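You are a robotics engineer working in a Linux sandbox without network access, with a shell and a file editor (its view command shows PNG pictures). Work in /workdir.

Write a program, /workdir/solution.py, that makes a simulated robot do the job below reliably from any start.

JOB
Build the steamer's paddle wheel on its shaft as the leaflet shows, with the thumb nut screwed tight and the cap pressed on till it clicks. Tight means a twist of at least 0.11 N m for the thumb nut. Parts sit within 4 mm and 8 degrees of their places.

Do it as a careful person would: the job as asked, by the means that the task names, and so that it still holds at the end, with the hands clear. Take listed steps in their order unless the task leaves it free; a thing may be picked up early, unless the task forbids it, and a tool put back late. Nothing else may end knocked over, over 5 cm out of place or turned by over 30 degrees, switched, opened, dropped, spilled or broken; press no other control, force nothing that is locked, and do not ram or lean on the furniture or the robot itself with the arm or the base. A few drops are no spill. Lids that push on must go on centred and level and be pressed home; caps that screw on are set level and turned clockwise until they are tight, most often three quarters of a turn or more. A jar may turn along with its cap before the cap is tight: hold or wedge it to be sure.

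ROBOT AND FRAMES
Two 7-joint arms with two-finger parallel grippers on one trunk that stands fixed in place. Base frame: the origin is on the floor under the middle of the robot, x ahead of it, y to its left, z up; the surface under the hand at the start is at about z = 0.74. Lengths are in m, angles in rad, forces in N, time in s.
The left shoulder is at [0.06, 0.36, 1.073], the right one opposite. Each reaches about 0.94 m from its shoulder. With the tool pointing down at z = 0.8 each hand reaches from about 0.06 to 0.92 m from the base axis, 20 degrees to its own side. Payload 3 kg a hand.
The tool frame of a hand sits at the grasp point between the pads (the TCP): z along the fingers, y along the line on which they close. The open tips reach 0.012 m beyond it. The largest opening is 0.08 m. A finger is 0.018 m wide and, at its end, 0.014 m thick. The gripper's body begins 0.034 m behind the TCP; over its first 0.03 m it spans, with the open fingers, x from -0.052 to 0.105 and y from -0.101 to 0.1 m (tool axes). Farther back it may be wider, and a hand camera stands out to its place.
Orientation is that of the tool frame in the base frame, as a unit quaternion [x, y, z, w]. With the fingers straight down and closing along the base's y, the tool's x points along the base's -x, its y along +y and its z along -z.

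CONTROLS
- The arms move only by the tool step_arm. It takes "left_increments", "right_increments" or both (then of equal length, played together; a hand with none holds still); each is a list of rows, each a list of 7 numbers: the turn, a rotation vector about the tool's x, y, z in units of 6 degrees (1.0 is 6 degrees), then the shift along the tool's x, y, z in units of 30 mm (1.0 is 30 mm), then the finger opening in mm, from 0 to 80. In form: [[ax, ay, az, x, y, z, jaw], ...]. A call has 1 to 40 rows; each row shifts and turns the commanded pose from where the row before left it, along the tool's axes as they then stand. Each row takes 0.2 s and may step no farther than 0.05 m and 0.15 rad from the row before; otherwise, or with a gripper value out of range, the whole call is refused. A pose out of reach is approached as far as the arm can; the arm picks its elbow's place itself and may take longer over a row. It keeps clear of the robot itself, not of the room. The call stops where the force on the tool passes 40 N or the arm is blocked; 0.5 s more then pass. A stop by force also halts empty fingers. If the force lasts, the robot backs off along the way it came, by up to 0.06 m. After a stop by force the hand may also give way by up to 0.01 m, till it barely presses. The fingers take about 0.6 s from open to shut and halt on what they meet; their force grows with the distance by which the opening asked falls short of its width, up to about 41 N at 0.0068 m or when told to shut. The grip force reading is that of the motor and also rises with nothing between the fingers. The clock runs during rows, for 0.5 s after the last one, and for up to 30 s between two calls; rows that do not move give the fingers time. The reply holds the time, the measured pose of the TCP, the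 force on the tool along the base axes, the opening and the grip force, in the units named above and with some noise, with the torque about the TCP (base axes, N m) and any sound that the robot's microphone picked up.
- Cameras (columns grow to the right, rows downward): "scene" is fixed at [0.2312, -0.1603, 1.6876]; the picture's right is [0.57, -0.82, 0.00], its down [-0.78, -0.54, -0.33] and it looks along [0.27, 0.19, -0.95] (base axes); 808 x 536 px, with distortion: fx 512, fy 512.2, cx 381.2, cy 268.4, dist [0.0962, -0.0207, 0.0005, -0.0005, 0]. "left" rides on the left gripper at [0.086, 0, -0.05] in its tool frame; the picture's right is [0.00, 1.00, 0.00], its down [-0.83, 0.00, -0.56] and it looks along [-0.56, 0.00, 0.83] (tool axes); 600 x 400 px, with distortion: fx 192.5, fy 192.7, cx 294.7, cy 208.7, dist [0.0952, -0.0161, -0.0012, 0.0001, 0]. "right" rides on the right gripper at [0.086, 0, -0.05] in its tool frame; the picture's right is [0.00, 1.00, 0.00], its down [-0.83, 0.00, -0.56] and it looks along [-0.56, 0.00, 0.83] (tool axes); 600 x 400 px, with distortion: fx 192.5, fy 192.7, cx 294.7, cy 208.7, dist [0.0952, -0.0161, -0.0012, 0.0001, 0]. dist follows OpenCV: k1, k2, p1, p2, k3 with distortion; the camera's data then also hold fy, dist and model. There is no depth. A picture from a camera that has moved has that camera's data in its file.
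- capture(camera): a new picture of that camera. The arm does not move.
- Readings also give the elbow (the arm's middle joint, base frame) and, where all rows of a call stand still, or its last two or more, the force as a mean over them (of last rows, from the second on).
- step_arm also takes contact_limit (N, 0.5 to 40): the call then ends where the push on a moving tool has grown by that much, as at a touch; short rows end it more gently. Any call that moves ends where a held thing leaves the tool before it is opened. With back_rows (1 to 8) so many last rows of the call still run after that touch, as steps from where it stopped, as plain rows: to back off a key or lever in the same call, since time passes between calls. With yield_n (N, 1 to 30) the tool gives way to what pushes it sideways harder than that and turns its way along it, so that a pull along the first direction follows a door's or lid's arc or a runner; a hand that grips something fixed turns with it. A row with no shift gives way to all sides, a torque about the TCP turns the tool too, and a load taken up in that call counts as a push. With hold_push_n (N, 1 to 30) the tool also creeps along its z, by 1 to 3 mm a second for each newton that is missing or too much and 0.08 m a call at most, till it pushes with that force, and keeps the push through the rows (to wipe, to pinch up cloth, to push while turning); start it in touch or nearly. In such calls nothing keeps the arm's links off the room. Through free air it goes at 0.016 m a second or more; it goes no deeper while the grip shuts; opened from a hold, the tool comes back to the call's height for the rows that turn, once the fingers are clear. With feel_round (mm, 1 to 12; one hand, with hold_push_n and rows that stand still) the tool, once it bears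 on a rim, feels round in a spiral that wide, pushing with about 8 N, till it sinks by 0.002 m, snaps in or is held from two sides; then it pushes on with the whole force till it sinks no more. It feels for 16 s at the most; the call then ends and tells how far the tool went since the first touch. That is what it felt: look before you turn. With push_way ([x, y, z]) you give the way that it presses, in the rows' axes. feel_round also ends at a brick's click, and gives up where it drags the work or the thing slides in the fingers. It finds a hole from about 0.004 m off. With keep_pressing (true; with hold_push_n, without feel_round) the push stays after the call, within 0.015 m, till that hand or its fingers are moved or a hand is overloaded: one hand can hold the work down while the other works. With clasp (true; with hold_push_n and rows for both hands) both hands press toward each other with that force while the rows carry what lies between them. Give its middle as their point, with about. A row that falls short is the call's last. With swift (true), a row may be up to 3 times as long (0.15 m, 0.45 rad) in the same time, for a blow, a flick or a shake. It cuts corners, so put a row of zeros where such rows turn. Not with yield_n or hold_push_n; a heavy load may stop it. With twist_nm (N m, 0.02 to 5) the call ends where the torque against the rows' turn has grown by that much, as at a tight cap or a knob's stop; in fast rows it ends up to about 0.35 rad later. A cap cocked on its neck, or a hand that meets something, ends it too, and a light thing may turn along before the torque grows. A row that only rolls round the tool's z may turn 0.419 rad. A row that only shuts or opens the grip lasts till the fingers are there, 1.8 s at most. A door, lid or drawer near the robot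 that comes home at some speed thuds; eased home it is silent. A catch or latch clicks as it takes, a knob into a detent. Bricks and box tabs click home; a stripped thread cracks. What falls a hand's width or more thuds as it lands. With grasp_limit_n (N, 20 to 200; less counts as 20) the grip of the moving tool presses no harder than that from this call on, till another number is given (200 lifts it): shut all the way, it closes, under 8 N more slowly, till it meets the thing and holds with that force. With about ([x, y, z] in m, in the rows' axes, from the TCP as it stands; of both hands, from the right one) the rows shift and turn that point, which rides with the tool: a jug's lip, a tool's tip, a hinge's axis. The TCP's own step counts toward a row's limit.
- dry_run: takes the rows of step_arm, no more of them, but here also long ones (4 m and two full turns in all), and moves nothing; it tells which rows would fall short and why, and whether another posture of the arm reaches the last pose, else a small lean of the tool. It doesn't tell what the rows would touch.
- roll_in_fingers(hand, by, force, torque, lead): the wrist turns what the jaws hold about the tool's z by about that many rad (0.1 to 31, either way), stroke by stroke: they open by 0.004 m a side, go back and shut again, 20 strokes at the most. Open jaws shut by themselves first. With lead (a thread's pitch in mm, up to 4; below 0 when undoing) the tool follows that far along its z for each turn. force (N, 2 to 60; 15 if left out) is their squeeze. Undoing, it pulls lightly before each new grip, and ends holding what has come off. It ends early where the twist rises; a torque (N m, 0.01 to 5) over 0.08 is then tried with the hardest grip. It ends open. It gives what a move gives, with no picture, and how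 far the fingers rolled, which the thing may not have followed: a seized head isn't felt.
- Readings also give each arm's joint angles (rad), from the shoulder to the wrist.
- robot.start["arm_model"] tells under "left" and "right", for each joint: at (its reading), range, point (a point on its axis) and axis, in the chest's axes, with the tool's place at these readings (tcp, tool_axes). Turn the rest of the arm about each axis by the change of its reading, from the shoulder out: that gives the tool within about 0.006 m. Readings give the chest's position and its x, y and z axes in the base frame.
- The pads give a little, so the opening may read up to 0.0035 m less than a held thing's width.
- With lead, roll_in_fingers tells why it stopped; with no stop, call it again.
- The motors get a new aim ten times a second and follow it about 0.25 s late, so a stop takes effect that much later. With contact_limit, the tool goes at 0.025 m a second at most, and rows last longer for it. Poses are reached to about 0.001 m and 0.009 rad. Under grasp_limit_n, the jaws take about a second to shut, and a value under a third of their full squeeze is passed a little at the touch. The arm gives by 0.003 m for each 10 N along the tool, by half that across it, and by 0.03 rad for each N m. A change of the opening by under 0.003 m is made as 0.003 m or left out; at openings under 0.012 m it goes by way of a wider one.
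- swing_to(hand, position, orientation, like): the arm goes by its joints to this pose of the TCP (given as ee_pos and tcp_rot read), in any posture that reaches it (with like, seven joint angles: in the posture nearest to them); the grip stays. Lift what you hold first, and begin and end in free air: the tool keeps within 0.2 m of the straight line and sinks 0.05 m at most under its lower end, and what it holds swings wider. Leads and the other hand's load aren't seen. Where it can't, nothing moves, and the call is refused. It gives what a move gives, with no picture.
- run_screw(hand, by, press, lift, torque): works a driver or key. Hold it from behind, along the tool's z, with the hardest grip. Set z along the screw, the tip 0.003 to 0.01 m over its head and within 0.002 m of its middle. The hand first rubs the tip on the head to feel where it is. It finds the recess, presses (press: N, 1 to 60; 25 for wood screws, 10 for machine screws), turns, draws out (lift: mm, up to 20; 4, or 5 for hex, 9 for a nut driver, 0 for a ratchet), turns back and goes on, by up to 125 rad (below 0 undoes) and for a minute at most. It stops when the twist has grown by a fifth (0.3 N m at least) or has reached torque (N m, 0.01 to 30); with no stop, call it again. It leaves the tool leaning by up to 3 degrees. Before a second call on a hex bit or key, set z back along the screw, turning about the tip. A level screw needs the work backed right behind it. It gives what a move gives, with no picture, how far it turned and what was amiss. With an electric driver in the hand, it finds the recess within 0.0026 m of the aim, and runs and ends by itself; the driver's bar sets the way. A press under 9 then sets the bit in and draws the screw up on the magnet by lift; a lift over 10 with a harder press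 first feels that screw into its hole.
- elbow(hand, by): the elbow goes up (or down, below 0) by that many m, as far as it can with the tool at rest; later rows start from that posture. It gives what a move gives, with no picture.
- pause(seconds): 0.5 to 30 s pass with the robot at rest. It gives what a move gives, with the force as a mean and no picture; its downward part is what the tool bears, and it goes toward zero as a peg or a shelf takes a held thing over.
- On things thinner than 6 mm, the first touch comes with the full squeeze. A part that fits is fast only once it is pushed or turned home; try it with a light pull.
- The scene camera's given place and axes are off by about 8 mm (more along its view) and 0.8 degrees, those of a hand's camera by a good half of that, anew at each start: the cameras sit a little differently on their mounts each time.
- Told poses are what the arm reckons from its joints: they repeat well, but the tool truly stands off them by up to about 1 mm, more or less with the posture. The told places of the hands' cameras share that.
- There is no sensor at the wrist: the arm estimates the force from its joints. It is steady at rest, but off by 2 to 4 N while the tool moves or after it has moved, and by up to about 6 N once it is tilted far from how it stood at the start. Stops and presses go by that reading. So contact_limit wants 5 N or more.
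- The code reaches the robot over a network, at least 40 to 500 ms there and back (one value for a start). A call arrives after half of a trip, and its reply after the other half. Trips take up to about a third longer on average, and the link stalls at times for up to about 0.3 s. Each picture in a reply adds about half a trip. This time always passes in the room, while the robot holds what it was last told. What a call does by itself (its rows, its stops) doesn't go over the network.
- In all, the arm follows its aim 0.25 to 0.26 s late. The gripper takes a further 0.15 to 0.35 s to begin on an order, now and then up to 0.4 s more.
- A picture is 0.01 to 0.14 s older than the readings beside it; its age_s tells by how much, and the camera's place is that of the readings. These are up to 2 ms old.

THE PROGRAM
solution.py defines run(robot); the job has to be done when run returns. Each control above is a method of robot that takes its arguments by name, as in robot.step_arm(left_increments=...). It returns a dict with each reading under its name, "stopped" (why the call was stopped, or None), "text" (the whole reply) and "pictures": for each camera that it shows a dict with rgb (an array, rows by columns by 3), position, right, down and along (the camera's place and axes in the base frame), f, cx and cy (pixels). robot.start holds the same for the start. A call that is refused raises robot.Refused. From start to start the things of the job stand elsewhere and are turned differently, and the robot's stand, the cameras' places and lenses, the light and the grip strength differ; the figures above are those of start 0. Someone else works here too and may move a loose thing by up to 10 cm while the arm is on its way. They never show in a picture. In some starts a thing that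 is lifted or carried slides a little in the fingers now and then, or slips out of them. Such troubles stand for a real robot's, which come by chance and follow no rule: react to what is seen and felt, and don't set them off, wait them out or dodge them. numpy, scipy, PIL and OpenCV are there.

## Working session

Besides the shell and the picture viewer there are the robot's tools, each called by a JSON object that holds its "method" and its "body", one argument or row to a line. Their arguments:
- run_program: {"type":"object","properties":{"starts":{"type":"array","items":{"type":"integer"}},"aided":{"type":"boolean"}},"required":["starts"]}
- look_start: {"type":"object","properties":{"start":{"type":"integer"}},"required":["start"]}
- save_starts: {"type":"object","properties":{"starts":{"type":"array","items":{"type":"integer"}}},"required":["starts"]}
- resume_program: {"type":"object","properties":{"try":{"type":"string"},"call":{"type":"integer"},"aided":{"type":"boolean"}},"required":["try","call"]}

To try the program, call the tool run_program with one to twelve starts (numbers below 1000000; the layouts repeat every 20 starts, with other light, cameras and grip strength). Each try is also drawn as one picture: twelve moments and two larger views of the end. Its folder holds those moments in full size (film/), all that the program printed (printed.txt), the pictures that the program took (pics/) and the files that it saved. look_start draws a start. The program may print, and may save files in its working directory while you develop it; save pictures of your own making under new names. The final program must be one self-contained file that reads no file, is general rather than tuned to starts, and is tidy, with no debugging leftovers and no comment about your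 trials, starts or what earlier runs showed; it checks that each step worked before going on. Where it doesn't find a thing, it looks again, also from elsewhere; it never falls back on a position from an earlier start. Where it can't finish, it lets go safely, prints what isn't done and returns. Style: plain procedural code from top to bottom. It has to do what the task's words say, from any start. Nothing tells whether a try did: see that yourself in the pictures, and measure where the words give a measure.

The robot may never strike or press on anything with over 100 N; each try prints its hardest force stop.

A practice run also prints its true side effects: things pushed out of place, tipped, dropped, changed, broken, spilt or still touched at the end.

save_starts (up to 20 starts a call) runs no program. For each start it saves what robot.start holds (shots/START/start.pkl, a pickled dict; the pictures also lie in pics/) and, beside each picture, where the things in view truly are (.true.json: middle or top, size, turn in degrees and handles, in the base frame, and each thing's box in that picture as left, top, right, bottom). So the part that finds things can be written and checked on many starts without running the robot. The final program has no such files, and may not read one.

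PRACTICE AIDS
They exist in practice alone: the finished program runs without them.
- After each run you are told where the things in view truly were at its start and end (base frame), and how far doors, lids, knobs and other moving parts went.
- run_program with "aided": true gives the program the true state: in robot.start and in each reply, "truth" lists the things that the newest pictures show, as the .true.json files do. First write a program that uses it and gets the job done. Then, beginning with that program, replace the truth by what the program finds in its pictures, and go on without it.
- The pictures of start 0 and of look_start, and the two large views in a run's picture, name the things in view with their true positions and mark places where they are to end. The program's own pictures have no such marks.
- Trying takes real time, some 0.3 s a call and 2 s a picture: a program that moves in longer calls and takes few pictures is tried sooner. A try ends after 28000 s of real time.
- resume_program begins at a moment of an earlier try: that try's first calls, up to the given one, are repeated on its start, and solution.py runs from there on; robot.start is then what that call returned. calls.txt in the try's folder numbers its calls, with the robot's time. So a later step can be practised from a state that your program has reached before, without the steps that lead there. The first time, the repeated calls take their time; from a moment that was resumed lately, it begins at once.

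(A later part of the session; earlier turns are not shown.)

```bash
cd /workdir/w; cat p7_job.py
```

```text
# ---------------------------------------------------------------- handling the parts

# For each kind of part: the height of the grip over its foot and its width there (mm), and the turn that repeats it.
GRIP = {"rim": (20, 25, 90), "sleeve": (49, 22, 0), "paddle": (62, 5, 180), "pulley": (14.5, 44, 90),
        "collar": (14, 22, 0), "nut": (17, 26, 0), "cap": (15.5, 16, 0)}
SEAT = {"rim": 26, "sleeve": 44, "top rim": 92, "pulley": 110, "collar": 122, "nut": 132, "cap": 148}
# How low each part's foot is brought before it is let go, and how low it must have come by then.
DEPTH = {"rim": (105, 116), "sleeve": (76, 114), "paddle": (26.8, 28.2), "pulley": (110.5, 116),
         "collar": (122, 135), "nut": (139.5, 143), "cap": (149.5, 152)}
SLOTS = [frame(yaw=n * np.pi / 4) @ frame((48 * MM, 0, 26 * MM)) for n in range(8)]
SHAFT_TIP = 0.157
LEAN = 18 * DEG


def top_hold(kind, yaw, lean):
    """The tool's pose, in a part's own frame, for the usual grip on its top."""
    return pointing((0, 0, (GRIP[kind][0] + 7 * abs(np.sin(lean))) * MM), yaw, lean)


def top_holds(kind):
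    turns = {"paddle": (0, 180), "rim": np.arange(22.5, 360, 45)}.get(kind, np.arange(0, 360, 15))
    leans = {"paddle": [LEAN], "rim": [0]}.get(kind, [0, LEAN, -LEAN])
    return [{"pose": top_hold(kind, turn * DEG, lean), "width": GRIP[kind][1], "aside": False, "cost": lean != leans[0]}
            for turn in turns for lean in leans]


def side_holds(kind):
    """Grips for a part that lies over, with the fingertips just short of its axis; the nearer its top the better."""
    top = 2 * middle_of(kind)[2]
    point, leans = (0, 0, top - min(0.014, 0.3 * top)), np.arange(-90 if kind == "paddle" else -180, 21, 10)
    return [{"pose": pointing(point, turn * DEG, lean * DEG) @ frame((0, 0, -0.0135)), "aside": True, "feel": True,
             "width": 34 if kind == "paddle" and turn % 180 else GRIP[kind][1],
             "cost": 4 + (kind != "paddle") * max(0, -45 - lean) / 4}
            for turn in range(0, 360, 90 if kind == "paddle" else 180) for lean in leans]


def shaft_holds(part):
    """Grips for a part that hangs on the shaft: from straight above, no lower than the palm can come over its tip."""
    under_tip = WORLD["wheel"]["pose"][2, 3] + SHAFT_TIP - part["pose"][2, 3]
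    short = max(0, under_tip - 0.031 - GRIP[part["kind"]][0] * MM)
    return [dict(hold, pose=raised(hold["pose"], short), feel=short > 0, lift=under_tip + 0.005)
            for hold in top_holds(part["kind"]) if not hold["cost"]]


def both_ends(kind, holds):
    """These holds, and the same at the other end of a part whose ends are alike."""
    flip = flipped(kind)
    return holds + [dict(hold, pose=flip @ hold["pose"], flip=flip) for hold in holds if kind in TWO_ENDED]


def grasps(part):
    """The ways to take the part if the wheel were not there, easiest first: effort, hand and hold.

    A fallen part comes first if it lies on the wheel; else it comes last, when there is more room round it.
    """
    kind, points, ways = part["kind"], obstacles(part, WORLD["wheel"]), []
    holds, delay = top_holds(kind), 0
    if part["fallen"]:
        holds = both_ends(kind, holds + (side_holds(kind) if kind != "rim" else []))
        if np.linalg.norm((part["pose"] - WORLD["wheel"]["pose"])[:2, 3]) < 4 * MM and tilt_of(part["pose"]) < 20 * DEG:
            holds = shaft_holds(part)
        delay = -10 if riding(part) else 10
    for hold in holds:
        pose = part["pose"] @ hold["pose"]
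        cost = hold["cost"] + 3 * sum(pose[:3, 0] @ old > 0.8 for old in part.get("tried", ()))
        if part["fallen"]:
            cost += delay + 20 * (1 + pose[2, 2]) + cramp(pose, hold["width"], points)
        for hand in HANDS if pose[2, 2] < -0.7 else ():
            unusual = 2 * (hand != ("left" if hold["aside"] else "right")) if kind == "paddle" else 0.3 * (hand != ARM["busy"])
            ways.append((cost + unusual + effort(hand, pose, hold["width"] + 12, points), hand, hold))
    return sorted((way for way in ways if np.isfinite(way[0])), key=lambda way: way[0])


def crowded(pose, points, rimmed):
    """Whether the stand at this pose, with or without a rim on it, would touch any of the points."""
    away = np.linalg.norm(points[:, :2] - pose[:2, 3], axis=1)
    return (away < np.where(rimmed & (points[:, 2] > BOARD_Z + 0.023), 0.071, 0.047)).any()


def best_grasp(parts, ways, points):
    """Of these parts and their ways, the easiest with the wheel where it stands: effort, part, hand and hold."""
    pose, best = WORLD["wheel"]["pose"], (np.inf, None, None, None)
    if crowded(pose, points, True):
        return best
    wheel = thinned(cloud(WORLD["wheel"]))
    at_wheel = {hand: effort(hand, pointing(apply(pose, (0, 0, SHAFT_TIP + 0.04)), 0), 40, points) for hand in HANDS}
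    for part, own in zip(parts, ways):
        local = apply(inv(pose), cloud(part))
        if built("rim") and ((np.linalg.norm(local[:, :2], axis=1) < 0.07) & (local[:, 2] < 0.022)).any():
            continue
        for hard, hand, hold in own:
            if hard + at_wheel[hand] < best[0]:
                hard += at_wheel[hand] + cramp(part["pose"] @ hold["pose"], hold["width"] + 12, wheel)
                best = min(best, (hard, part, hand, hold), key=lambda way: way[0])
    return best


def riding(thing):
    """Whether a thing has fallen so that it lies on the wheel or leans on it."""
    return thing["fallen"] and crowded(WORLD["wheel"]["pose"], cloud(thing), bool(built("rim")))


def move_wheel(goal):
    """Lifts the stand a little by its shaft and sets it down at the goal."""
    wheel, points = WORLD["wheel"], obstacles(WORLD["wheel"])
    height, width = (0.143, 26) if built("nut") else (0.147, 7.5)
    shift, turn = (goal - wheel["pose"])[:3, 3] * (1, 1, 0), wrap(yaw_of(goal) - yaw_of(wheel["pose"]))

    def grip(yaw, share=0.0):
        return pointing(apply(wheel["pose"], (0, 0, height)) + share * shift, yaw + share * turn)

    def cost(hand, yaw):
        efforts = [effort(hand, grip(yaw, share), 40, points) for share in (0, 0.5, 1)]
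        if np.isinf(max(efforts)) or abs(posture(hand, grip(yaw, 1))[6] - posture(hand, grip(yaw))[6]) > abs(turn) + 1:
            return np.inf
        return max(efforts) + (hand != ARM["busy"])

    hard, hand, yaw = min((cost(hand, yaw), hand, yaw) for hand in HANDS if not ARM[hand]["load"]
                          for yaw in span(180, 20) * DEG)
    if np.isinf(hard):
        raise Unfinished("the stand cannot be moved")
    note("move wheel", hand, r1(shift, 1000), r1(turn / DEG))  #DEV
    take_turn(hand)
    travel(hand, raised(grip(yaw), 0.045), jaw=width + 14)
    if not sight([look(hand)], wheel):
        raise Setback("the stand is not where it was")
    before = wheel["pose"]
    if glide(hand, grip(yaw), pace=0.01, contact_limit=8):
        raise Setback("the fingers met something at the shaft")
    glide(hand, jaw=0)
    in_hand = inv(tool_of(hand)) @ before
    blocked = any(crowded(frame(share * shift) @ before, points, False) for share in np.linspace(0.1, 0.9, 9))
    for share, pace in ((0, 0.003), (0.5, 0.008), (1, 0.008)):
        if glide(hand, raised(grip(yaw, share), 0.026 if blocked else 0.007), pace=pace):
            break
    glide(hand, raised(ARM[hand]["aim"], grip(yaw)[2, 3] - ARM[hand]["aim"][2, 3]), pace=0.002)
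    glide(hand, jaw=width + 14)
    wheel["pose"] = frame((tool_of(hand) @ in_hand)[:3, 3], yaw_of(tool_of(hand) @ in_hand))
    glide(hand, raised(ARM[hand]["aim"], 0.045), pace=0.02)
    found = sight([look(hand)], wheel)
    WORLD["shifted"] = WORLD["shifted"] + (wheel["pose"] - before)[:3, 3] * (1, 1, 0)
    if not found:
        raise Setback("the stand is not where it was put")


def plan_grasp(parts):
    """The part to take next, and the hand and the hold for it; the stand is shifted first if it is in the way."""
    wheel, board = WORLD["wheel"], inv(WORLD["board"]["pose"])
    points = obstacles(wheel, *filter(riding, loose_things()))
    here, ways = wheel["pose"], [grasps(part) for part in parts]
    least, best = best_grasp(parts, ways, points)[0], here
    bounds = np.maximum(np.abs(apply(board, here[:3, 3])[:2]), (0.12, 0.27))
    for distance in np.arange(0.015, 0.16, 0.015) if np.isinf(least) or not any(map(riding, parts)) else ():
        bother = 2 + 15 * distance
        for way in circle(distance, 16) if bother < least else ():
            path = [frame((*share * way, 0)) @ here for share in np.linspace(0.1, 1, 10)]
            on_board = (np.abs(apply(board, path[-1][:3, 3])[:2]) < bounds).all()
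            if on_board and not any(crowded(pose, points, bool(built("rim"))) for pose in path):
                wheel["pose"] = path[-1]
                hard = best_grasp(parts, ways, points)[0] + bother
                least, best = (hard, path[-1]) if hard < least else (least, best)
    wheel["pose"] = here
    if np.isinf(least):
        raise Unfinished(f"there is no room to take the {parts[0]['kind']}")
    if best is not here:
        move_wheel(best)
    hard, *grasp = best_grasp(parts, ways, points)
    if np.isinf(hard):
        raise Setback("the stand is still in the way")
    note("grasp", parts[0]["kind"], grasp[1], r1(hard), grasp[2]["aside"], grasp[2]["width"], sm(grasp[0]["pose"] @ grasp[2]["pose"] @ twist([0, 0, 0, 0, np.pi, 0])))  #DEV
    return grasp


def seat_pose(seat, turn=0.0):
    return WORLD["wheel"]["pose"] @ seat @ frame(yaw=turn)


def next_slot(hand, wanted):
    """Which of the wanted slots the hand reaches best; the stand is turned if it reaches none of them well."""
    points = obstacles(WORLD["wheel"])
    efforts = np.array([effort(hand, seat_pose(slot) @ top_hold("paddle", np.pi, LEAN), 17, points) for slot in SLOTS])
    easy = efforts < efforts.min() + 1
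    if not easy.any():
        raise Unfinished("the rim's slots cannot be reached")
    steps = 0
    if not easy[wanted].any():
        steps = max(range(-3, 5), key=lambda k: (np.roll(easy, -k)[wanted].sum(), -abs(k)))
        move_wheel(WORLD["wheel"]["pose"] @ frame(yaw=steps * np.pi / 4))
    return SLOTS[min(wanted, key=lambda n: efforts[(n + steps) % 8])]


def holding(part):
    """Whether the fingers are still as far apart as the part is wide."""
    return -3.5 < gap_of(part["hand"]) / MM - part["hold"]["width"] < 1.5


def take(part, hand, hold):
    """Steers the open fingers round the part by pictures and shuts them. Returns its pose in the hand."""
    kind, axis = part["kind"], hold["pose"][2, :3]
    back = -np.sign(axis[2]) * axis if abs(axis[2]) > 0.9 else np.array([0, 0, -1.0])

    def short(distance):
        return part["pose"] @ hold["pose"] @ frame(distance * back)

    travel(hand, short(0.05), jaw=hold["width"] + 12)
    views = [look(hand)]
    if not sight(views, part):
        raise Setback(f"the {kind} is not where it was")
    met = glide(hand, short(0.018), contact_limit=8) or glide(hand, short(0), pace=0.005, contact_limit=8)
    if not met and hold.get("feel") and glide(hand, short(-0.008), pace=0.001, contact_limit=5):
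        glide(hand, ARM[hand]["aim"] @ frame(0.7 * MM * back))
    if met or not sight(views + [look(hand)], part, reach=0):
        glide(hand, ARM[hand]["aim"] @ frame(0.05 * back), pace=0.015)
        raise Setback(f"the fingers did not come round the {kind}")
    glide(hand, jaw=0)
    grip = inv(tool_of(hand)) @ part["pose"] @ hold.get("flip", np.eye(4))
    grip[1, 3] -= apply(grip, (0, 0, apply(inv(grip), (0, 0, 0.005))[2]))[1]
    return grip


def pick(part, hand, hold):
    """Lifts the part from where it is."""
    part.setdefault("tried", []).append((part["pose"] @ hold["pose"])[:3, 0])
    take_turn(hand)
    grip = take(part, hand, hold)
    part.update(pose=grip, grip=grip, hand=hand, hold=hold)
    ARM[hand]["load"] = part
    if holding(part):
        glide(hand, raised(ARM[hand]["aim"], hold.get("lift", 0.012)), pace=0.005)
    if not holding(part):
        raise Setback(f"the {part['kind']} is not in the fingers")


def hand_over(part):
    """Passes a paddle that is held from its side to the other hand, which takes its free end in the usual way."""
    giver, taker, points = part["hand"], other_hand(part["hand"]), obstacles()
    given = inv(part["pose"])
    hold = max(both_ends("paddle", top_holds("paddle")),
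               key=lambda hold: np.linalg.norm(apply(hold["pose"], EYE[:3, 3]) - apply(given, (0, 0, -0.07))))
    waiting = hold["pose"] @ frame((0, 0, -0.12))

    def cost(pose):
        if max((pose @ given)[2, 2], (pose @ waiting)[2, 2]) > 0.2 or (pose @ (waiting - given))[1, 3] * SIDE[taker] < 0.07:
            return np.inf
        return effort(giver, pose @ given, 40, points) + sum(
            effort(taker, pose @ way, 40, points) for way in (hold["pose"], waiting))

    meeting = min((twist([0.5, 0, 1.05, *turn]) for turn in Rotation.random(1500, RANDOM).as_rotvec()), key=cost)
    note("meet", r1(cost(meeting)), r1((meeting @ given)[:3, 2], 10), r1((meeting @ waiting)[:3, 2], 10))  #DEV
    if np.isinf(cost(meeting)):
        raise Setback("the hands cannot meet")
    travel(giver, meeting @ given)
    if not holding(part):
        raise Setback("the paddle has left the fingers")
    offered = dict(part, pose=tool_of(giver) @ part["pose"], hand=None)
    travel(taker, offered["pose"] @ waiting)
    grip = take(offered, taker, hold)
    if not holding({"hand": taker, "hold": hold}):
        raise Setback("the other hand did not get the paddle")
    glide(giver, jaw=part["hold"]["width"] + 14)
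    part.update(pose=grip, grip=grip, hand=taker, hold=hold)
    ARM[giver]["load"], ARM[taker]["load"] = None, part
    glide(giver, ARM[giver]["aim"] @ frame((0, 0, -0.08)), pace=0.02)


def plan_seat(part, seat):
    """The turn about its own axis at which the held part is best brought to its seat."""
    if part["kind"] == "paddle":
        return np.pi * (part["pose"][0, 0] < 0)
    points = obstacles(WORLD["wheel"])
    over = frame((0, 0, max(seat[2, 3], 0.1)))
    return min(np.arange(0, 360, GRIP[part["kind"]][2] or 15) * DEG,
               key=lambda turn: effort(part["hand"], seat_pose(over, turn) @ inv(part["pose"]), 40, points))


def foot_height(part):
    """How high the held part's foot is over the stand's."""
    return (inv(WORLD["wheel"]["pose"]) @ tool_of(part["hand"]) @ part["pose"])[2, 3]


def slip_of(part, views):
    """How far the held part has slid (mm) and turned (degrees) in the fingers. Views from before a slide are dropped."""
    slides, turns = np.arange(-13, 3.1, 0.5), span(12 * (part["kind"] == "rim"), 1.5)
    before, now = (search([view], dict(part, pose=part["grip"]), z=slides, yaw=turns, level=True) for view in views[-2:])
    row, column = np.unravel_index((now + np.maximum(before, before.max() - 0.08)).argmax(), now.shape)
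    if before[row, column] < before.max() - 0.08:
        del views[:-1]
    return slides[column], turns[row]


def aim_at_wheel(part, views):
    """Adds a view of the wheel and the held part, and corrects the places of both; the part may have slid down."""
< truncated lines 295-305 >
...rt, 0.2, 0.2, 0.2 + slid, 0.3, 0.15 + slid, 1 * (part["kind"] in ANGULAR))
    if not sight(views[-2:], WORLD["wheel"], [part], reach=4 * (len(views) == 1)):
        raise Setback("the stand is not where it was")


def let_go(hand, rise=0.04):
    part = ARM[hand]["load"]
    glide(hand, jaw=min(80, gap_of(hand) / MM + 13))
    part.update(pose=tool_of(hand) @ part["pose"], hand=None)
    ARM[hand]["load"] = None
    glide(hand, raised(ARM[hand]["aim"], rise), pace=0.02)


def set_down(hand):
    """Sets the hand's load on a clear spot of the board, as nearly upright as there is room for the hand to lean."""
    part, points = ARM[hand]["load"], obstacles()
    upright = wrap(np.arctan2(-part["pose"][0, 2], -part["pose"][2, 2]) + np.pi / 2) - np.pi / 2
    for lean in np.clip(upright, -60 * DEG, LEAN) * np.linspace(1, 0, 25):
        level = pointing((0, 0, 0), 0, lean)
        level = raised(level, BOARD_Z + hanging(hand, level))
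        if room(level, 0, points) > 3 * MM:
            break
    spots = apply(WORLD["board"]["pose"], lattice(span(0.11, 0.01), span(0.27, 0.01), 0)) * (1, 1, 0)
    clear = cKDTree(points[:, :2]).query(spots[:, :2])[0]
    poses = [(frame(spots[n], yaw) @ level, clear[n]) for n in np.argsort(-clear)[:120:4] for yaw in span(165, 30) * DEG]
    costs = [effort(hand, pose, part["hold"]["width"] + 13, points) - 150 * min(gap, 0.09) for pose, gap in poses]
    note("set down", part["kind"], r1(upright / DEG), r1(lean / DEG), r1(min(costs)))  #DEV
    if np.isfinite(min(costs)):
        take_turn(hand)
        travel(hand, raised(poses[np.argmin(costs)][0], 0.02))
    aim = ARM[hand]["aim"]
    glide(hand, raised(aim, BOARD_Z + hanging(hand, aim) - 0.004 - aim[2, 3]), pace=0.0012, contact_limit=5)
    let_go(hand)


def lower(part, seat, depth, enough):
    """Brings the held part over its seat, steering by pictures of both, and lowers its foot to that depth.

    If it bears on the shaft's shoulder, it is pushed harder, and one with a square hole is turned to and fro.
    If it bears on anything else, it is tried a little nearer and farther, as the camera judges that least well.
    """
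    kind, hand, turn, high = part["kind"], part["hand"], plan_seat(part, seat), SHAFT_TIP + 0.03
    entry = seat[2, 3] + 6 * MM if kind == "paddle" else SHAFT_TIP
    stages = [(0.03, 0.035), (0.014, 0.01), (0.004, 0.005)][kind != "paddle":]
    pushes = [(7, 0), (14, 0)] + [(10, 5), (10, -5), (10, 10), (10, -10)] * (kind in ("rim", "pulley"))

    def over(height, nudge=0.0, more=0):
        pose = raised(seat_pose(seat, turn + more * DEG), height - seat[2, 3]) @ inv(part["pose"])
        return frame(nudge * unit(pose[:3, 0] * (1, 1, 0))) @ pose

    take_turn(hand)
    travel(hand, over(high))
    for nudge in np.array([0, 0, 1, -1, 2, -2]) * (1.2 if kind == "paddle" else 0.7) * MM:
        views = []
        for height, pace in stages:
            aim_at_wheel(part, views)
            glide(hand, over(entry + height, nudge), pace=pace, contact_limit=8)
        for limit, more in pushes:
            if more:
                glide(hand, over(foot_height(part) + 2 * MM, nudge, more))
            glide(hand, over(depth, nudge, more), pace=0.0015, contact_limit=limit)
            note("lowered", kind, r1(foot_height(part), 1000), "of", r1(depth, 1000), "nudge", r1(nudge, 1000), more)  #DEV
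            if not enough < foot_height(part) < entry - 3 * MM:
                break
        if foot_height(part) < enough and holding(part):
            return turn
        glide(hand, raised(ARM[hand]["aim"], high - foot_height(part)), pace=0.015)
    set_down(hand)
    raise Setback(f"the {kind} does not go on")


def height_over_seat(part, seat, turn, views):
    """How far over its seat the views show a part that was let go on the wheel; infinite if they do not show it."""
    kind, wheel = part["kind"], WORLD["wheel"]
    part["pose"] = seat_pose(seat, turn)
    if kind == "paddle":
        loosen(part, 0.3, 0.3, 0.3, 2, 0.5, 2)
    else:
        search(views, part, z=np.arange(-2, 82 if kind == "sleeve" else 34, 1.0), yaw=span(12 * (kind == "rim"), 1.5),
               blocks=others(part))
        loosen(part, 1, 1, 2, 2, 2, 3 * (kind in ANGULAR))
    fit(views, [standing(wheel, views[0]["hand"]), part], others(part, wheel))
    offset = inv(seat_pose(seat, turn)) @ part["pose"]
    note("on wheel", sm(offset), r1(part["match"] * 100))  #DEV
    if part["match"] < 0.5:
        return np.inf
    if not built("rim"):
        wheel["pose"] = wheel["pose"] @ frame(yaw=yaw_of(offset))
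    return offset[2, 3]


def seated(part, seat, turn, hand):
    """Whether the part that was let go sits in its place; if it does not seem to, it is looked at from two sides."""
    height = height_over_seat(part, seat, turn, [look(hand)])
    if height > 2.5 * MM:
        middle = apply(seat_pose(seat), middle_of(part["kind"]))
        views = [view_from(hand, middle, 0.2, yaw * DEG, 0) for yaw in (-50, 50)]
        height = height_over_seat(part, seat, turn, views) if sight(views, WORLD["wheel"], reach=2) else np.inf
    if np.isinf(height):
        raise Setback(f"the {part['kind']} is not seen on the wheel")
    return height < 2.5 * MM


def build_in(part, seat):
    WORLD["things"] = [thing for thing in WORLD["things"] if thing is not part]
    WORLD["built"].append((part["kind"], seat))
    SHAPES["wheel"] = joined(WORLD["built"])


def leaning(slot, lean):
    """A paddle that leans sideways in its slot."""
    return item("paddle", seat_pose(slot) @ twist([0, 0, 5 * MM, lean, 0, 0]) @ frame((0, 0, -5 * MM)))


def lean_in(slot, views):
    """How far the paddle in this slot is seen to lean. If it is not seen there, it counts as lost."""
    rest = [(kind, seat) for kind, seat in WORLD["built"] if not np.allclose(seat, slot)]
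    blocks, leans = [(SHAPES[kind], seat_pose(seat)) for kind, seat in rest], span(9, 1.5) * DEG
    scores = [search(views, leaning(slot, lean), blocks=blocks).max() for lean in leans]
    note("lean", r1(leans[np.argmax(scores)] / DEG), r1(max(scores), 100))  #DEV
    if max(scores) < 0.12:
        WORLD.update(built=rest, things=WORLD["things"] + [item("paddle", frame())])
        SHAPES["wheel"] = joined(rest)
        raise Setback("a paddle is out of its slot")
    return leans[np.argmax(scores)]


def leaning_slots():
    """Looks down on the wheel from two sides for paddles that do not stand straight."""
    hand, wheel = ARM["busy"], WORLD["wheel"]
    views = [view_from(hand, apply(wheel["pose"], (0, 0, 0.09)), 0.21, yaw * DEG, -22 * DEG) for yaw in (-45, 45)]
    if not sight(views, wheel):
        raise Setback("the stand is not where it was")
    return [n for n, slot in enumerate(SLOTS) if abs(lean_in(slot, views)) > 4 * DEG]


def right_paddles():
    """Sets upright any paddle that leans in its slot, so that the top rim meets all their tabs."""
    hand, wheel = "right", WORLD["wheel"]
    for _ in range(12):
        wanted = leaning_slots()
        if not wanted:
            return
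        slot = next_slot(hand, wanted)

        def grip(lean=0.0):
            upright = seat_pose(slot) @ top_hold("paddle", np.pi, LEAN)
            return frame(apply(leaning(slot, lean)["pose"], (0, 0, 0.064)) - upright[:3, 3]) @ upright

        take_turn(hand)
        travel(hand, raised(grip(), 0.035), jaw=16)
        views = [look(hand)]
        if not sight(views, wheel):
            raise Setback("the stand is not where it was")
        astride = grip(lean_in(slot, views))
        glide(hand, raised(astride, 0.024), pace=0.008)
        if not glide(hand, astride, pace=0.004, contact_limit=6):
            glide(hand, grip(), pace=0.002)
            glide(hand, jaw=0)
            glide(hand, jaw=14)
        glide(hand, raised(ARM[hand]["aim"], 0.035), pace=0.01)
    raise Unfinished("the paddles do not stay upright")


def screw_down(nut):
    """Runs the nut down its thread and turns it on till it takes the stand round with it."""
    hand, wheel, points = nut["hand"], WORLD["wheel"], obstacles(WORLD["wheel"])
    grip = apply(wheel["pose"], (0, 0, (SEAT["nut"] + GRIP["nut"][0]) * MM))
    yaw = yaw_of(ARM[hand]["aim"]) + np.pi
    yaw += min(span(90, 15) * DEG, key=lambda turn: abs(turn) + max(
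        effort(hand, pointing(grip, yaw + turn + more * DEG), 40, points) for more in (-40, 0, 40)))
    glide(hand, jaw=40)
    glide(hand, pointing(grip + (0, 0, foot_height(nut) - SEAT["nut"] * MM), yaw))
    for _ in range(6):
        reply = call("roll_in_fingers", hand, by=25, lead=1.25, force=15, torque=0.16)
        if not reply["stopped"]:
            continue
        before = wheel["pose"]
        glide(hand, pointing(grip, yaw + 20 * DEG), jaw=40)
        glide(hand, jaw=0)
        for turn in (5, -10, -25):
            glide(hand, pointing(grip, yaw + turn * DEG))
            sight([look(hand)], wheel, reach=1, turn=16)
            note("tighten", turn, r1(yaw_of(inv(before) @ wheel["pose"]) / DEG))  #DEV
            if yaw_of(inv(before) @ wheel["pose"]) < -7 * DEG:
                return
    raise Unfinished("the thumb nut does not come tight")


def press_home(cap):
    """Pushes the cap down the shaft, harder each time, till it is heard to click."""
    hand = cap["hand"]
    for limit in (12, 20, 30):
        glide(hand, raised(ARM[hand]["aim"], -0.012), pace=0.002, contact_limit=limit)
        note("cap", limit, r1(foot_height(cap), 1000))  #DEV
        if any(word in ARM["reading"]["text"] for word in ("snap", "click")):
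            return
    raise Setback("the cap does not click")


def retrieve(part, hand, hold):
    """Picks up a fallen part: a paddle so that it can go straight on, any other to stand it on the board again."""
    pick(part, hand, hold)
    if part["kind"] != "paddle":
        regroup()
    elif hold["aside"]:
        hand_over(part)


def fit_next():
    """The leaflet's next step: takes the part, sets it in its place and sees that it sits there."""
    name = steps_left()[0]
    kind = name.split()[-1]
    free = [n for n, slot in enumerate(SLOTS) if not any(np.allclose(slot, seat) for seat in built("paddle"))]
    seats = [SLOTS[n] for n in free] if kind == "paddle" else [frame((0, 0, SEAT[name] * MM))]
    part = ARM["left"]["load"] or ARM["right"]["load"]
    if part:
        hand = part["hand"]
    else:
        parts = [thing for thing in WORLD["things"] if thing["kind"] == kind]
        for part, seat in product(parts, seats):
            offset = inv(seat_pose(seat)) @ part["pose"]
            if kind != "cap" and np.linalg.norm(offset[:3, 3]) < 2.5 * MM and tilt_of(offset) < 10 * DEG:
                return build_in(part, seat)
        if kind == "rim":
            parts = [min(parts, key=lambda part: np.linalg.norm((part["pose"] - WORLD["wheel"]["pose"])[:2, 3]))]
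        part, hand, hold = plan_grasp(parts)
        if part["fallen"]:
            return retrieve(part, hand, hold)
        if name == "top rim":
            right_paddles()
    seat = next_slot(hand, free) if kind == "paddle" else seats[0]
    if not part["hand"]:
        pick(part, hand, hold)
    turn = lower(part, seat, *np.array(DEPTH[kind]) * MM)
    if kind == "nut":
        screw_down(part)
    if kind == "cap":
        press_home(part)
    let_go(hand)
    if kind == "cap" or seated(part, seat, turn, hand):
        build_in(part, seat)
    elif kind == "nut":
        raise Unfinished("the thumb nut jams before it is down")
    else:
        print(f"The {name} has caught above its place and is taken off again.")
        part["fallen"] = True


# ---------------------------------------------------------------- the job

STEPS = ["rim", "sleeve"] + ["paddle"] * 8 + ["top rim", "pulley", "collar", "nut", "cap"]


def steps_left():
    return STEPS[len(WORLD["built"]) - 1:]


def take_stock():
    WORLD.update(things=[], leaflet=frame((0.88, 0, BOARD_Z)), built=[("stand", np.eye(4))], shifted=np.zeros(3), tours=0)
    SHAPES["wheel"] = joined(WORLD["built"])
    views = survey()
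    parts = [item(kind, frame()) for kind in ("wheel", "rim", "rim", "sleeve", "pulley", "nut", "collar", "cap")]
    WORLD.update(things=WORLD["things"] + parts, wheel=parts[0])
    locate_all(parts, views)


def free_hand(hand, keep):
    """Opens fingers that have lost their load, and sets down a load that is not to be kept."""
    part = ARM[hand]["load"]
    if part and not holding(part):
        part.update(pose=frame(), hand=None)
        ARM[hand]["load"] = None
    elif part and not keep:
        set_down(hand)
    if not ARM[hand]["load"] and ARM[hand]["jaw"] == 0:
        glide(hand, jaw=min(80, gap_of(hand) / MM + 14))


def regroup():
    """Looks where the things are now. A hand keeps its load only if that can go on the wheel as it is held."""
    for hand in HANDS:
        part = ARM[hand]["load"]
        free_hand(hand, part and not part["hold"]["aside"] and (part["kind"] == "paddle" or not part["fallen"]))
    wheel = WORLD["wheel"]
    views = locate_all([wheel])
    if not (ARM["left"]["load"] or ARM["right"]["load"]):
        lost = [thing for thing in loose_things()
                if thing is not wheel and ("tried" in thing or not unmoved(thing, views))]
        note("lost", [thing["kind"] for thing in lost])  #DEV
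        for thing in lost:
            thing.pop("place", None)
            thing["pose"] = frame()
        for thing in lost:
            track_down(thing, views)


def persist(step):
    """Does a step, and after each setback does it anew."""
    for attempt in range(7):
        try:
            if attempt:
                regroup()
            return step()
        except (Setback, ARM["robot"].Refused) as setback:
            print(f"Setback: {setback}.")
            say(f"#{DEV['n']} Setback: {setback}."); save(f"sb{DEV['n']}")  #DEV
    raise Unfinished("one setback followed another")


def put_back():
    """Returns the stand to where it stood, if it had to be shifted far."""
    if np.linalg.norm(WORLD["shifted"]) > 0.03:
        move_wheel(frame(-WORLD["shifted"]) @ WORLD["wheel"]["pose"])


def stand_back():
    """Sets down whatever is still held, and lifts both hands clear."""
    for hand in HANDS:
        try:
            free_hand(hand, keep=False)
            glide(hand, raised(ARM[hand]["aim"], max(0, FREE_Z + 0.05 - ARM[hand]["aim"][2, 3])))
        except (Setback, ARM["robot"].Refused) as trouble:
            print(f"The {hand} hand is not clear: {trouble}.")


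def run(robot):
    wake(robot)
    try:
        take_stock()
        for _ in range(3 * len(STEPS)):
            if steps_left():
                persist(fit_next)
        persist(put_back)
    except (Unfinished, Setback, robot.Refused) as trouble:
        print(f"Stopped: {trouble}.")
    stand_back()
    print(f"Not fitted: {', '.join(steps_left())}." if steps_left() else "The paddle wheel is built.")
```

```bash
cd /workdir/w; cat p1_geom.py p2_fit.py
```

```text
from itertools import product

import cv2
import numpy as np
from scipy.spatial import cKDTree
from scipy.spatial.transform import Rotation

MM = 0.001
DEG = np.pi / 180


# ---------------------------------------------------------------- poses

def frame(p=(0, 0, 0), yaw=0.0):
    """An upright pose as a 4 x 4 matrix."""
    pose = np.eye(4)
    pose[:2, :2] = [[np.cos(yaw), -np.sin(yaw)], [np.sin(yaw), np.cos(yaw)]]
    pose[:3, 3] = p
    return pose


def twist(v):
    """The pose that shifts by v[:3] and turns by the rotation vector v[3:]."""
    pose = frame(v[:3])
    pose[:3, :3] = Rotation.from_rotvec(v[3:]).as_matrix()
    return pose


def untwist(pose):
    return np.r_[pose[:3, 3], Rotation.from_matrix(pose[:3, :3]).as_rotvec()]


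def inv(pose):
    return np.linalg.inv(pose)


def apply(pose, points):
    return np.asarray(points) @ pose[:3, :3].T + pose[:3, 3]


def raised(pose, height):
    return frame((0, 0, height)) @ pose


def yaw_of(pose):
    return np.arctan2(pose[1, 0], pose[0, 0])


def tilt_of(pose):
    return np.arccos(np.clip(pose[2, 2], -1, 1))


def wrap(angle, period=2 * np.pi):
    return (angle + period / 2) % period - period / 2


def unit(v):
    return v / np.maximum(np.linalg.norm(v, axis=-1, keepdims=True), 1e-12)


# ---------------------------------------------------------------- shapes of the parts (mm)

def loft(*levels, smooth=False):
    """A convex solid through counter-clockwise outlines, each at its height: its face planes and its edges."""
    rings = [np.c_[outline, np.full(len(outline), z)] * MM for outline, z in levels]
    sides = [unit(np.cross(np.roll(a, -1, 0) - a, b - a)) for a, b in zip(rings, rings[1:])]
    up = np.tile([0, 0, 1.0], (len(rings[0]), 1))
    faces = [-up] + sides + [up]
    planes = [np.c_[side, -(side * ring).sum(1)] for side, ring in zip(sides, rings)]
    edges = []
    for ring, below, above in zip(rings, faces, faces[1:]):
        edges += [(*edge, False) for edge in zip(ring, np.roll(ring, -1, 0), above, below)]
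    for a, b, side in zip(rings, rings[1:], sides):
        edges += [(*edge, smooth) for edge in zip(a, b, np.roll(side, 1, 0), side)]
    return {"planes": np.vstack(planes + [[0, 0, 1, -rings[-1][0, 2]], [0, 0, -1, rings[0][0, 2]]]), "edges": edges}


def oblong(x0, x1, y0, y1, yaw=0.0):
    return np.array([[x0, y0], [x1, y0], [x1, y1], [x0, y1]]) @ frame(yaw=yaw)[:2, :2].T


def circle(radius, count=32):
    angles = np.arange(count) * 2 * np.pi / count
    return radius * (1 + 3.3 / count ** 2) * np.c_[np.cos(angles), np.sin(angles)]


def box(x0, x1, y0, y1, z0, z1, yaw=0.0):
    return loft((oblong(x0, x1, y0, y1, yaw), z0), (oblong(x0, x1, y0, y1, yaw), z1))


def drum(radius, z0, z1, bevel=None):
    """A round solid; bevel gives the radius and height at which a chamfer on top of it ends."""
    levels = [(radius, z0), (radius, z1)] + [bevel] * bool(bevel)
    return loft(*[(circle(r), z) for r, z in levels], smooth=True)


def dome(*levels):
    """A round solid whose outline runs smoothly through these radii and heights, from a sharp foot."""
    solid = loft(*[(circle(r), z) for r, z in levels], smooth=True)
    return dict(solid, edges=[(p, q, n1, n2, q[2] > 0) for p, q, n1, n2, _ in solid["edges"]])


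def mouth(outline, z):
    """The edges of a hole in a top face."""
    a = np.c_[outline, np.full(len(outline), z)] * MM
    up = np.array([0, 0, 1.0])
    return [(p, q, up, unit(np.cross(up, q - p)), False) for p, q in zip(a, np.roll(a, -1, 0))]


def shape(solids, holes=(), step=1.0):
    """A union of convex solids, with points strung along the edges that are not buried in it."""
    rows = []
    for p, q, n1, n2, smooth in [e for s in solids for e in s["edges"]] + list(holes):
        count = max(1, round(np.linalg.norm(q - p) / (step * MM)))
        for t in (np.arange(count) + 0.5) / count:
            rows.append(np.r_[p + t * (q - p), unit(q - p), n1, n2, smooth, np.linalg.norm(q - p) / count])
    rows = np.array(rows)
    model = {"planes": np.vstack([s["planes"] for s in solids]),
             "first": np.cumsum([0] + [len(s["planes"]) for s in solids[:-1]])}
    keep = np.ones(len(rows), bool)
    if len(solids) > 1:
        p, n1, n2 = rows[:, :3], rows[:, 6:9], rows[:, 9:12]
        own = np.arange(len(rows)) < len(rows) - sum(
            max(1, round(np.linalg.norm(e[1] - e[0]) / (step * MM))) for e in holes)
        cos = (n1 * n2).sum(1, keepdims=True)
        for way in (unit(n1 + n2), unit(n1 - cos * n2) - 0.3 * n2, unit(n2 - cos * n1) - 0.3 * n1):
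            depth = (p + 5e-5 * way) @ model["planes"][:, :3].T + model["planes"][:, 3]
            buried = (np.maximum.reduceat(depth, model["first"], 1) < 0).any(1)
            keep &= ~(buried & own & (rows[:, 12] == 0))
    rows = rows[keep]
    model.update(point=rows[:, :3], along=rows[:, 3:6], n1=rows[:, 6:9], n2=rows[:, 9:12],
                 smooth=rows[:, 12] > 0, span=rows[:, 13], hole=np.zeros(len(rows), bool))
    if len(solids) > 1:
        model["hole"] = ~own[keep]
    return model


def joined(pieces):
    """One shape out of several, each at its pose."""
    models = []
    for kind, pose in pieces:
        model = dict(SHAPES[kind], point=apply(pose, SHAPES[kind]["point"]), planes=SHAPES[kind]["planes"] @ inv(pose))
        model.update({key: model[key] @ pose[:3, :3].T for key in ("along", "n1", "n2")})
        model["first"] = model["first"] + sum(len(m["planes"]) for m in models)
        models.append(model)
    return {key: np.concatenate([m[key] for m in models]) for key in models[0]}


def rim_shape():
    solids = [drum(12.5, 0, 18)]
    for yaw in np.arange(8) * np.pi / 4:
        solids += [box(30, 39.8, -6.4, 6.4, 0, 6, yaw), box(56.2, 67, -6.4, 6.4, 0, 6, yaw),
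                   box(30, 67, 2.7, 6.4, 0, 6, yaw), box(30, 67, -6.4, -2.7, 0, 6, yaw),
                   box(11, 31, -2.95, 2.95, 0.6, 5.4, yaw),
                   box(57.15, 61.15, -22.5, 22.5, 0.6, 5.4, yaw + np.pi / 8),
                   box(29.45, 33.35, -9, 9, 0.6, 5.4, yaw + np.pi / 8)]
    return shape(solids, mouth(SQUARE_HOLE, 18), 1.5)


def pad_shape():
    """A fingertip's black pad, without the edges that its rubber bumps and the finger break."""
    pad = box(-8.65, 8.65, 0, 9.35, -6.9, 8.4)
    pad["edges"] = [e for e in pad["edges"] if e[0][1] != e[1][1] or (e[0][1] > 0 and e[0][2] != e[1][2])]
    return shape([pad], step=0.5)


SQUARE, SQUARE_HOLE = oblong(-4.85, 4.85, -4.85, 4.85), oblong(-5.1, 5.1, -5.1, 5.1)
TAB, TAB_END = oblong(-8, 8, -2.5, 2.5), oblong(-6.75, 6.75, -1.25, 1.25)
SHAPES = {
    "stand": shape([drum(45, 0, 12.3, (43.3, 14)), drum(12, 14, 26), drum(3.75, 122, 156.2, (3, 157)),
                    loft((SQUARE, 26), (SQUARE, 119.7), (0.78 * SQUARE, 122))]),
    "rim": rim_shape(),
    "paddle": shape([box(-17, 17, -2.5, 2.5, 6, 66), loft((TAB_END, 0), (TAB, 2), (TAB, 70), (TAB_END, 72))]),
    "sleeve": shape([drum(11, 0, 48)], mouth(circle(7.35), 48)),
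    "pulley": shape([drum(22.1, 1.8, 2), drum(17, 2, 11), drum(22.1, 11, 11.2, (18, 12))], mouth(SQUARE_HOLE, 12)),
    "collar": shape([drum(11, 0, 10)], mouth(circle(4.15), 10)),
    "nut": shape([drum(7, 0, 4.5), drum(13, 4.5, 13.2, (12.2, 14))], mouth(circle(4.15), 14)),
    "cap": shape([dome((8, 0), (8, 12), (6.4, 14.5), (3.2, 16))]),
    "board": shape([box(-150, 150, -310, 310, -6, 0)], step=4),
    "peg": shape([drum(6, 0, 20)]),
    "rack": shape([box(-108, 108, -20, 20, 0, 8)], step=3),
    "pad": pad_shape(),
    "finger": shape([box(-9, 9, 0, 14, -8, 9), loft((oblong(-11, 11, 0, 27), -36), (oblong(-9, 9, 0, 16), 0))],
                    step=3),
    "palm": shape([box(-32, 32, -102, 102, -110, -34)], step=20),
}
RACK_PLACES = [frame((x, y, 2 * MM), np.pi / 2) for y in (-0.262, -0.19) for x in (-0.08, -0.02, 0.04, 0.1)]
FITTINGS = [("peg", frame((0.1, 0.11, 0))), ("rack", frame((0.01, -0.19, 0))), ("rack", frame((0.01, -0.262, 0)))]
FITTINGS += [("paddle", place) for place in RACK_PLACES]
SHAPES["pads"] = joined([("pad", frame(yaw=turn) @ frame((0, 0.04, 0))) for turn in (0, np.pi)])
SHAPES["kit"] = joined([("board", frame())] + FITTINGS)


# ---------------------------------------------------------------- cameras and the fitting of shapes

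EYE = twist([0.086, 0, -0.05, 0, -0.5968, 0]) @ frame(yaw=np.pi / 2)
MOUNT = {}


def make_view(hand, picture, tool=None, gap=0.08):
    """A picture with its camera's told pose, its lens, and the pose of the tool that carries it."""
    told = frame(picture["position"])
    axes = np.array([picture["right"], picture["down"], picture["along"]], float).T
    told[:3, :3] = Rotation.from_matrix(axes).as_matrix()
    rgb = np.asarray(picture["rgb"])
    lens = np.array([[picture["f"], 0, picture["cx"]], [0, picture["fy"], picture["cy"]], [0, 0, 1.0]])
    return {"hand": hand, "told": told, "lens": lens, "dist": np.array(picture["dist"], float), "rgb": rgb,
            "smooth": cv2.GaussianBlur(rgb.astype(np.float32), (0, 0), 0.5), "tool": tool, "gap": gap,
            "slack": np.eye(4), "bias": np.zeros(2)}


def camera_of(view):
    return view["told"] @ MOUNT.get(view["hand"], np.eye(4)) @ view["slack"]


def project(view, points):
    """Pixels of points that are given in the camera's frame."""
    k1, k2, p1, p2 = view["dist"][:4]
    depth = np.maximum(points[..., 2], 1e-4)
    x, y = points[..., 0] / depth, points[..., 1] / depth
    rr = x * x + y * y
    near = np.minimum(rr, 3.5)
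    gain = 1 + k1 * near + k2 * near * near
    u = x * gain + 2 * p1 * x * y + p2 * (near + 2 * x * x)
    v = y * gain + 2 * p2 * x * y + p1 * (near + 2 * y * y)
    lens = view["lens"]
    return np.stack([lens[0, 0] * u + lens[0, 2], lens[1, 1] * v + lens[1, 2]], -1)


def pixels(view, points):
    return project(view, apply(inv(camera_of(view)), points))


def sample(image, uv):
    flat = uv.reshape(-1, 2).astype(np.float32)
    count = len(flat)
    flat = np.vstack([flat, np.zeros((-count % 1024, 2), np.float32)]).reshape(-1, 1024, 2)
    values = cv2.remap(image, flat, None, cv2.INTER_CUBIC, borderMode=cv2.BORDER_REPLICATE)
    return values.reshape(flat.shape[0] * 1024, -1)[:count].reshape(uv.shape[:-1] + (-1,))


def hidden(model, pose, eye, points, margin=-1e-4):
    """Which points the shape, grown by the margin, hides from the eye."""
    eye, points = apply(inv(pose), eye), apply(inv(pose), points)
    low, high = model["point"].min(0), model["point"].max(0)
    aside = np.linalg.norm(np.cross(unit(points - eye), (low + high) / 2 - eye), axis=1)
    near = aside < np.linalg.norm(high - low) / 2 + 2 * max(margin, 0)
    normals, offsets = model["planes"][:, :3], model["planes"][:, 3] - margin
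    at_point = (points[near] @ normals.T + offsets).astype(np.float32)
    at_eye = (normals @ eye + offsets).astype(np.float32)
    with np.errstate(divide="ignore", invalid="ignore"):
        cut = at_point / (at_point - at_eye)
    enter = np.maximum.reduceat(np.where(at_point > 0, np.where(at_eye > 0, 2, cut), 0), model["first"], 1)
    leave = np.minimum.reduceat(np.where((at_eye > 0) & (at_point <= 0), cut, 1), model["first"], 1)
    near[near] = (enter < leave).any(1)
    return near


def hand_blocks(view):
    """The fingers and the body of the camera's own hand, as things that hide others."""
    if view["tool"] is None:
        return []
    half = view["gap"] / 2
    return [(SHAPES["finger"], view["tool"] @ frame(yaw=turn) @ frame((0, half, 0))) for turn in (0, np.pi)] + [
        (SHAPES["palm"], view["tool"])]


def item(kind, pose, free=(5, 5, 0, 0, 0, 0), hand=None):
    """A part at a pose, in the base frame or in a hand's; free tells how well that is known (mm and degrees)."""
    return loosen({"kind": kind, "pose": pose.copy(), "hand": hand, "fallen": False}, *free)


def loosen(thing, *free):
    thing["free"] = np.maximum(np.array(free, float), 1e-4) * np.repeat([MM, DEG], 3)
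    return thing


def placed(thing, view):
    if not thing["hand"]:
        return thing["pose"]
    return camera_of(view) @ inv(EYE @ MOUNT.get(view["hand"], np.eye(4))) @ thing["pose"]


def visible_edges(view, things, blocks=(), margin=1.5 * MM, apart=2.0):
    """The edge points of the things that the view shows clear of other edges."""
    camera = camera_of(view)
    eye, back = camera[:3, 3], inv(camera)
    height, width = view["rgb"].shape[:2]
    poses = [placed(t, view) for t in things]
    found = []
    for number, (thing, pose) in enumerate(zip(things, poses)):
        model = SHAPES[thing["kind"]]
        sight = unit(apply(inv(pose), eye) - model["point"])
        face1, face2 = (model["n1"] * sight).sum(1), (model["n2"] * sight).sum(1)
        outline = (face1 > 0) != (face2 > 0)
        shown = np.where(model["smooth"], outline, (face1 > 0) | (face2 > 0))
        index = np.flatnonzero(np.where(model["hole"], face1 > 0.15, shown))
        local = apply(back @ pose, model["point"][index])
        uv = project(view, local)
        inside = (local[:, 2] > 0.02) & (uv > 8).all(1) & (uv < [width - 9, height - 9]).all(1)
        index = index[inside]
        for other, other_pose in zip(things, poses):
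            if len(index):
                index = index[~hidden(SHAPES[other["kind"]], other_pose, eye, apply(pose, model["point"][index]))]
        for block, block_pose in list(blocks) + hand_blocks(view) * (thing["kind"] != "pads"):
            if len(index):
                index = index[~hidden(block, block_pose, eye, apply(pose, model["point"][index]), margin)]
        point = model["point"][index]
        uv = project(view, apply(back @ pose, point))
        run = project(view, apply(back @ pose, point + model["along"][index] * model["span"][index, None])) - uv
        found.append((np.full(len(index), number), point, uv, unit(run) @ [[0, 1], [-1, 0]],
                      np.linalg.norm(run, axis=1), (outline | model["hole"])[index], model["along"][index]))
    owner, point, uv, normal, length, outline, along = (np.concatenate(c) for c in zip(*found))
    keep = np.ones(len(uv), bool)
    if apart and len(uv):
        run = normal @ [[0, -1], [1, 0]] * length[:, None]
        for these, rivals in ((outline, outline), (~outline, slice(None))):
            tree = cKDTree(np.vstack([(uv + share * run)[rivals] for share in (-1 / 3, 0, 1 / 3)]))
            for offset in np.r_[np.arange(1.0, apart + 0.01, 0.5), -np.arange(1.0, apart + 0.01, 0.5)]:
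                keep[these] &= tree.query((uv + offset * normal)[these])[0] > 0.5
    return {"owner": owner[keep], "point": point[keep], "uv": uv[keep], "normal": normal[keep],
            "length": np.minimum(length[keep], 2.5), "outline": outline[keep], "along": along[keep]}


def find_edges(view, edges, reach):
    """For each edge point the picture's edge nearby: its pixel, its contrast and its side of brightness."""
    steps = np.arange(-reach - 1, reach + 1.01, 0.5)
    normal = edges["normal"]
    line = edges["uv"][:, None] + steps[:, None] * normal[:, None]
    along = normal @ [[0, -1], [1, 0]]
    colour = sum(sample(view["smooth"], line + s * along[:, None]) for s in (-0.8, 0, 0.8)) / 3
    change = colour[:, 2:] - colour[:, :-2]
    slope = np.linalg.norm(change, axis=2)
    peak = (slope[:, 1:-1] >= slope[:, :-2]) & (slope[:, 1:-1] > slope[:, 2:])
    liking = peak * slope[:, 1:-1] * np.exp(-(steps[2:-2] / reach) ** 2)
    rows, best = np.arange(len(slope)), liking.argmax(1) + 1
    before, top, after = slope[rows, best - 1], slope[rows, best], slope[rows, best + 1]
    offset = steps[best + 1] + 0.25 * np.clip((after - before) / np.maximum(2 * top - before - after, 1e-6), -1, 1)
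    contrast = top * (liking.max(1) > 0)
    return edges["uv"] + offset[:, None] * normal, contrast, np.sign(change[rows, best].sum(1))


def fit(views, things, blocks=(), reaches=(4, 2.5, 1.5, 1.5), mount=None, slack=(0.1, 0.02)):
    """Moves the things till their edges lie on those in the pictures, by robust least squares.

    With mount (mm, degrees) the cameras' seats are adjusted too; slack is each view's own error.
    Blur shifts edges toward their dark or bright side: each view has a bias for standing things and one for held ones.
    Each thing gets a "match", the share of its visible outline that the pictures bear out.
    """
    hands = sorted({v["hand"] for v in views})
    held = np.array([[bool(t["hand"])] for t in things])
    at_mount = 6 * len(things)
    at_view = at_mount + 6 * len(hands)
    scale = np.repeat([MM, DEG], 3)
    spread = np.concatenate(
        [t["free"] for t in things] + [np.repeat(mount or (1e-4, 1e-4), 3) * scale] * len(hands)
        + [np.r_[np.repeat(slack if len(views) > 1 else (1e-4, 1e-4), 3) * scale, 0.3, 0.5]] * len(views))
    moved = np.concatenate([np.zeros(at_view)] + [np.r_[untwist(v["slack"]), v["bias"]] for v in views])
    for reach in reaches:
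        seen = [visible_edges(v, things, blocks, margin=(mount or (1.5,))[0] * MM) for v in views]
        pairs = [(n, v, e, *find_edges(v, e, reach)) for n, (v, e) in enumerate(zip(views, seen)) if len(e["uv"])]
        for _ in range(4):
            system, pull = np.diag(spread ** -2), -moved / spread ** 2
            good, total = np.zeros(len(things)), np.zeros(len(things))
            for number, view, edges, target, contrast, side in pairs:
                back = inv(camera_of(view))
                to_camera = np.array([back @ placed(t, view) for t in things])[edges["owner"]]
                local = np.einsum("nij,nj->ni", to_camera[:, :3, :3], edges["point"]) + to_camera[:, :3, 3]
                uv, normal = project(view, local), edges["normal"]
                rate = np.stack([((project(view, local + d) - uv) * normal).sum(1) for d in np.eye(3) * 1e-6], 1) / 1e-6
                in_hand = held[edges["owner"]]
                sides = side[:, None] * np.c_[~in_hand, in_hand]
                miss = ((target - uv) * normal).sum(1) - sides @ view["bias"]
                weight = edges["length"] * np.clip((contrast - 2) / 8, 0, 1) / (1 + (miss / (0.25 * reach)) ** 2)
                slopes = np.zeros((len(uv), len(spread)))
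                own = np.einsum("nij,ni->nj", to_camera[:, :3, :3], rate)
                columns = 6 * edges["owner"][:, None] + np.arange(6)
                slopes[np.arange(len(uv))[:, None], columns] = np.c_[own, np.cross(edges["point"], own)]
                by_camera = -np.c_[rate, np.cross(local, rate)]
                first = at_mount + 6 * hands.index(view["hand"])
                slopes[:, first:first + 6] = by_camera
                slopes[:, at_view + 8 * number:at_view + 8 * number + 8] = np.c_[by_camera * ~in_hand, sides]
                system += slopes.T @ (slopes * weight[:, None])
                pull += slopes.T @ (weight * miss)
                outline = edges["length"] * edges["outline"]
                np.add.at(total, edges["owner"], outline)
                np.add.at(good, edges["owner"], outline * np.clip((contrast - 2) / 6, 0, 1) * (np.abs(miss) < 0.7))
            change = spread * np.linalg.solve(system * np.outer(spread, spread), pull * spread)
            moved += change
            for n, thing in enumerate(things):
                thing["pose"] = thing["pose"] @ twist(change[6 * n:6 * n + 6])
            for n, hand in enumerate(hands):
                MOUNT[hand] = MOUNT.get(hand, np.eye(4)) @ twist(change[at_mount + 6 * n:at_mount + 6 * n + 6])
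            for n, view in enumerate(views):
                own = change[at_view + 8 * n:at_view + 8 * n + 8]
                view.update(slack=view["slack"] @ twist(own[:6]), bias=view["bias"] + own[6:])
    for n, thing in enumerate(things):
        thing.update(match=good[n] / max(total[n], 1), seen=total[n])


def slopes(image):
    return [cv2.Sobel(image, -1, *way, scale=0.125) for way in ((1, 0), (0, 1))]


def slope_products(view):
    gx, gy = slopes(view["smooth"])
    return np.dstack([(gx * gx).sum(2), (gx * gy).sum(2), (gy * gy).sum(2)])


def edge_score(xx, xy, yy, nx, ny):
    """From -1 to 1, how well these products of slopes fit an edge with this normal."""
    across = np.sqrt(np.maximum(xx * nx * nx + 2 * xy * nx * ny + yy * ny * ny, 0))
    along = np.sqrt(np.maximum(xx + yy - across ** 2, 0))
    return (across - along) / (across + along + 8)


def lattice(x, y, z):
    return np.stack(np.meshgrid(x, y, z), -1).reshape(-1, 3)


def span(half, step):
    count = int(half / step + 0.5)
    return np.arange(-count, count + 1) * step


def search(views, thing, x=(0,), y=(0,), z=(0,), yaw=(0,), blocks=(), within=np.inf, level=False):
    """Tries a grid of shifts (mm) and turns (degrees) and leaves the thing where the pictures' edges agree most.

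    Only the edges within so many mm of the thing's axis count, and with level only those that run across it.
    Returns the agreement at each turn and shift.
    """
    shifts = lattice(x, y, z) * MM
    scores = np.zeros((len(yaw), len(shifts)))
    for view in views:
        products = cv2.GaussianBlur(slope_products(view), (0, 0), 0.8)
        for row, turn in enumerate(yaw):
            turned = dict(thing, pose=thing["pose"] @ frame(yaw=turn * DEG))
            edges = visible_edges(view, [turned], blocks, apart=0)
            pick = np.flatnonzero((np.linalg.norm(edges["point"][:, :2], axis=1) < within * MM)
                                  & (np.abs(edges["along"][:, 2]) < (0.5 if level else 2)))
            if len(pick) < 10:
                continue
            pick = pick[np.unique(np.linspace(0, len(pick) - 1, 350).astype(int))]
            points = apply(frame(yaw=turn * DEG), edges["point"][pick]) + shifts[:, None]
            uv = project(view, apply(inv(camera_of(view)) @ placed(thing, view), points))
            each = edge_score(*np.moveaxis(sample(products, uv), -1, 0), *edges["normal"][pick].T)
            scores[row] += np.average(each, 1, edges["length"][pick])
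    row, column = np.unravel_index(scores.argmax(), scores.shape)
    thing["pose"] = thing["pose"] @ frame(shifts[column], yaw[row] * DEG)
    return scores / len(views)
```

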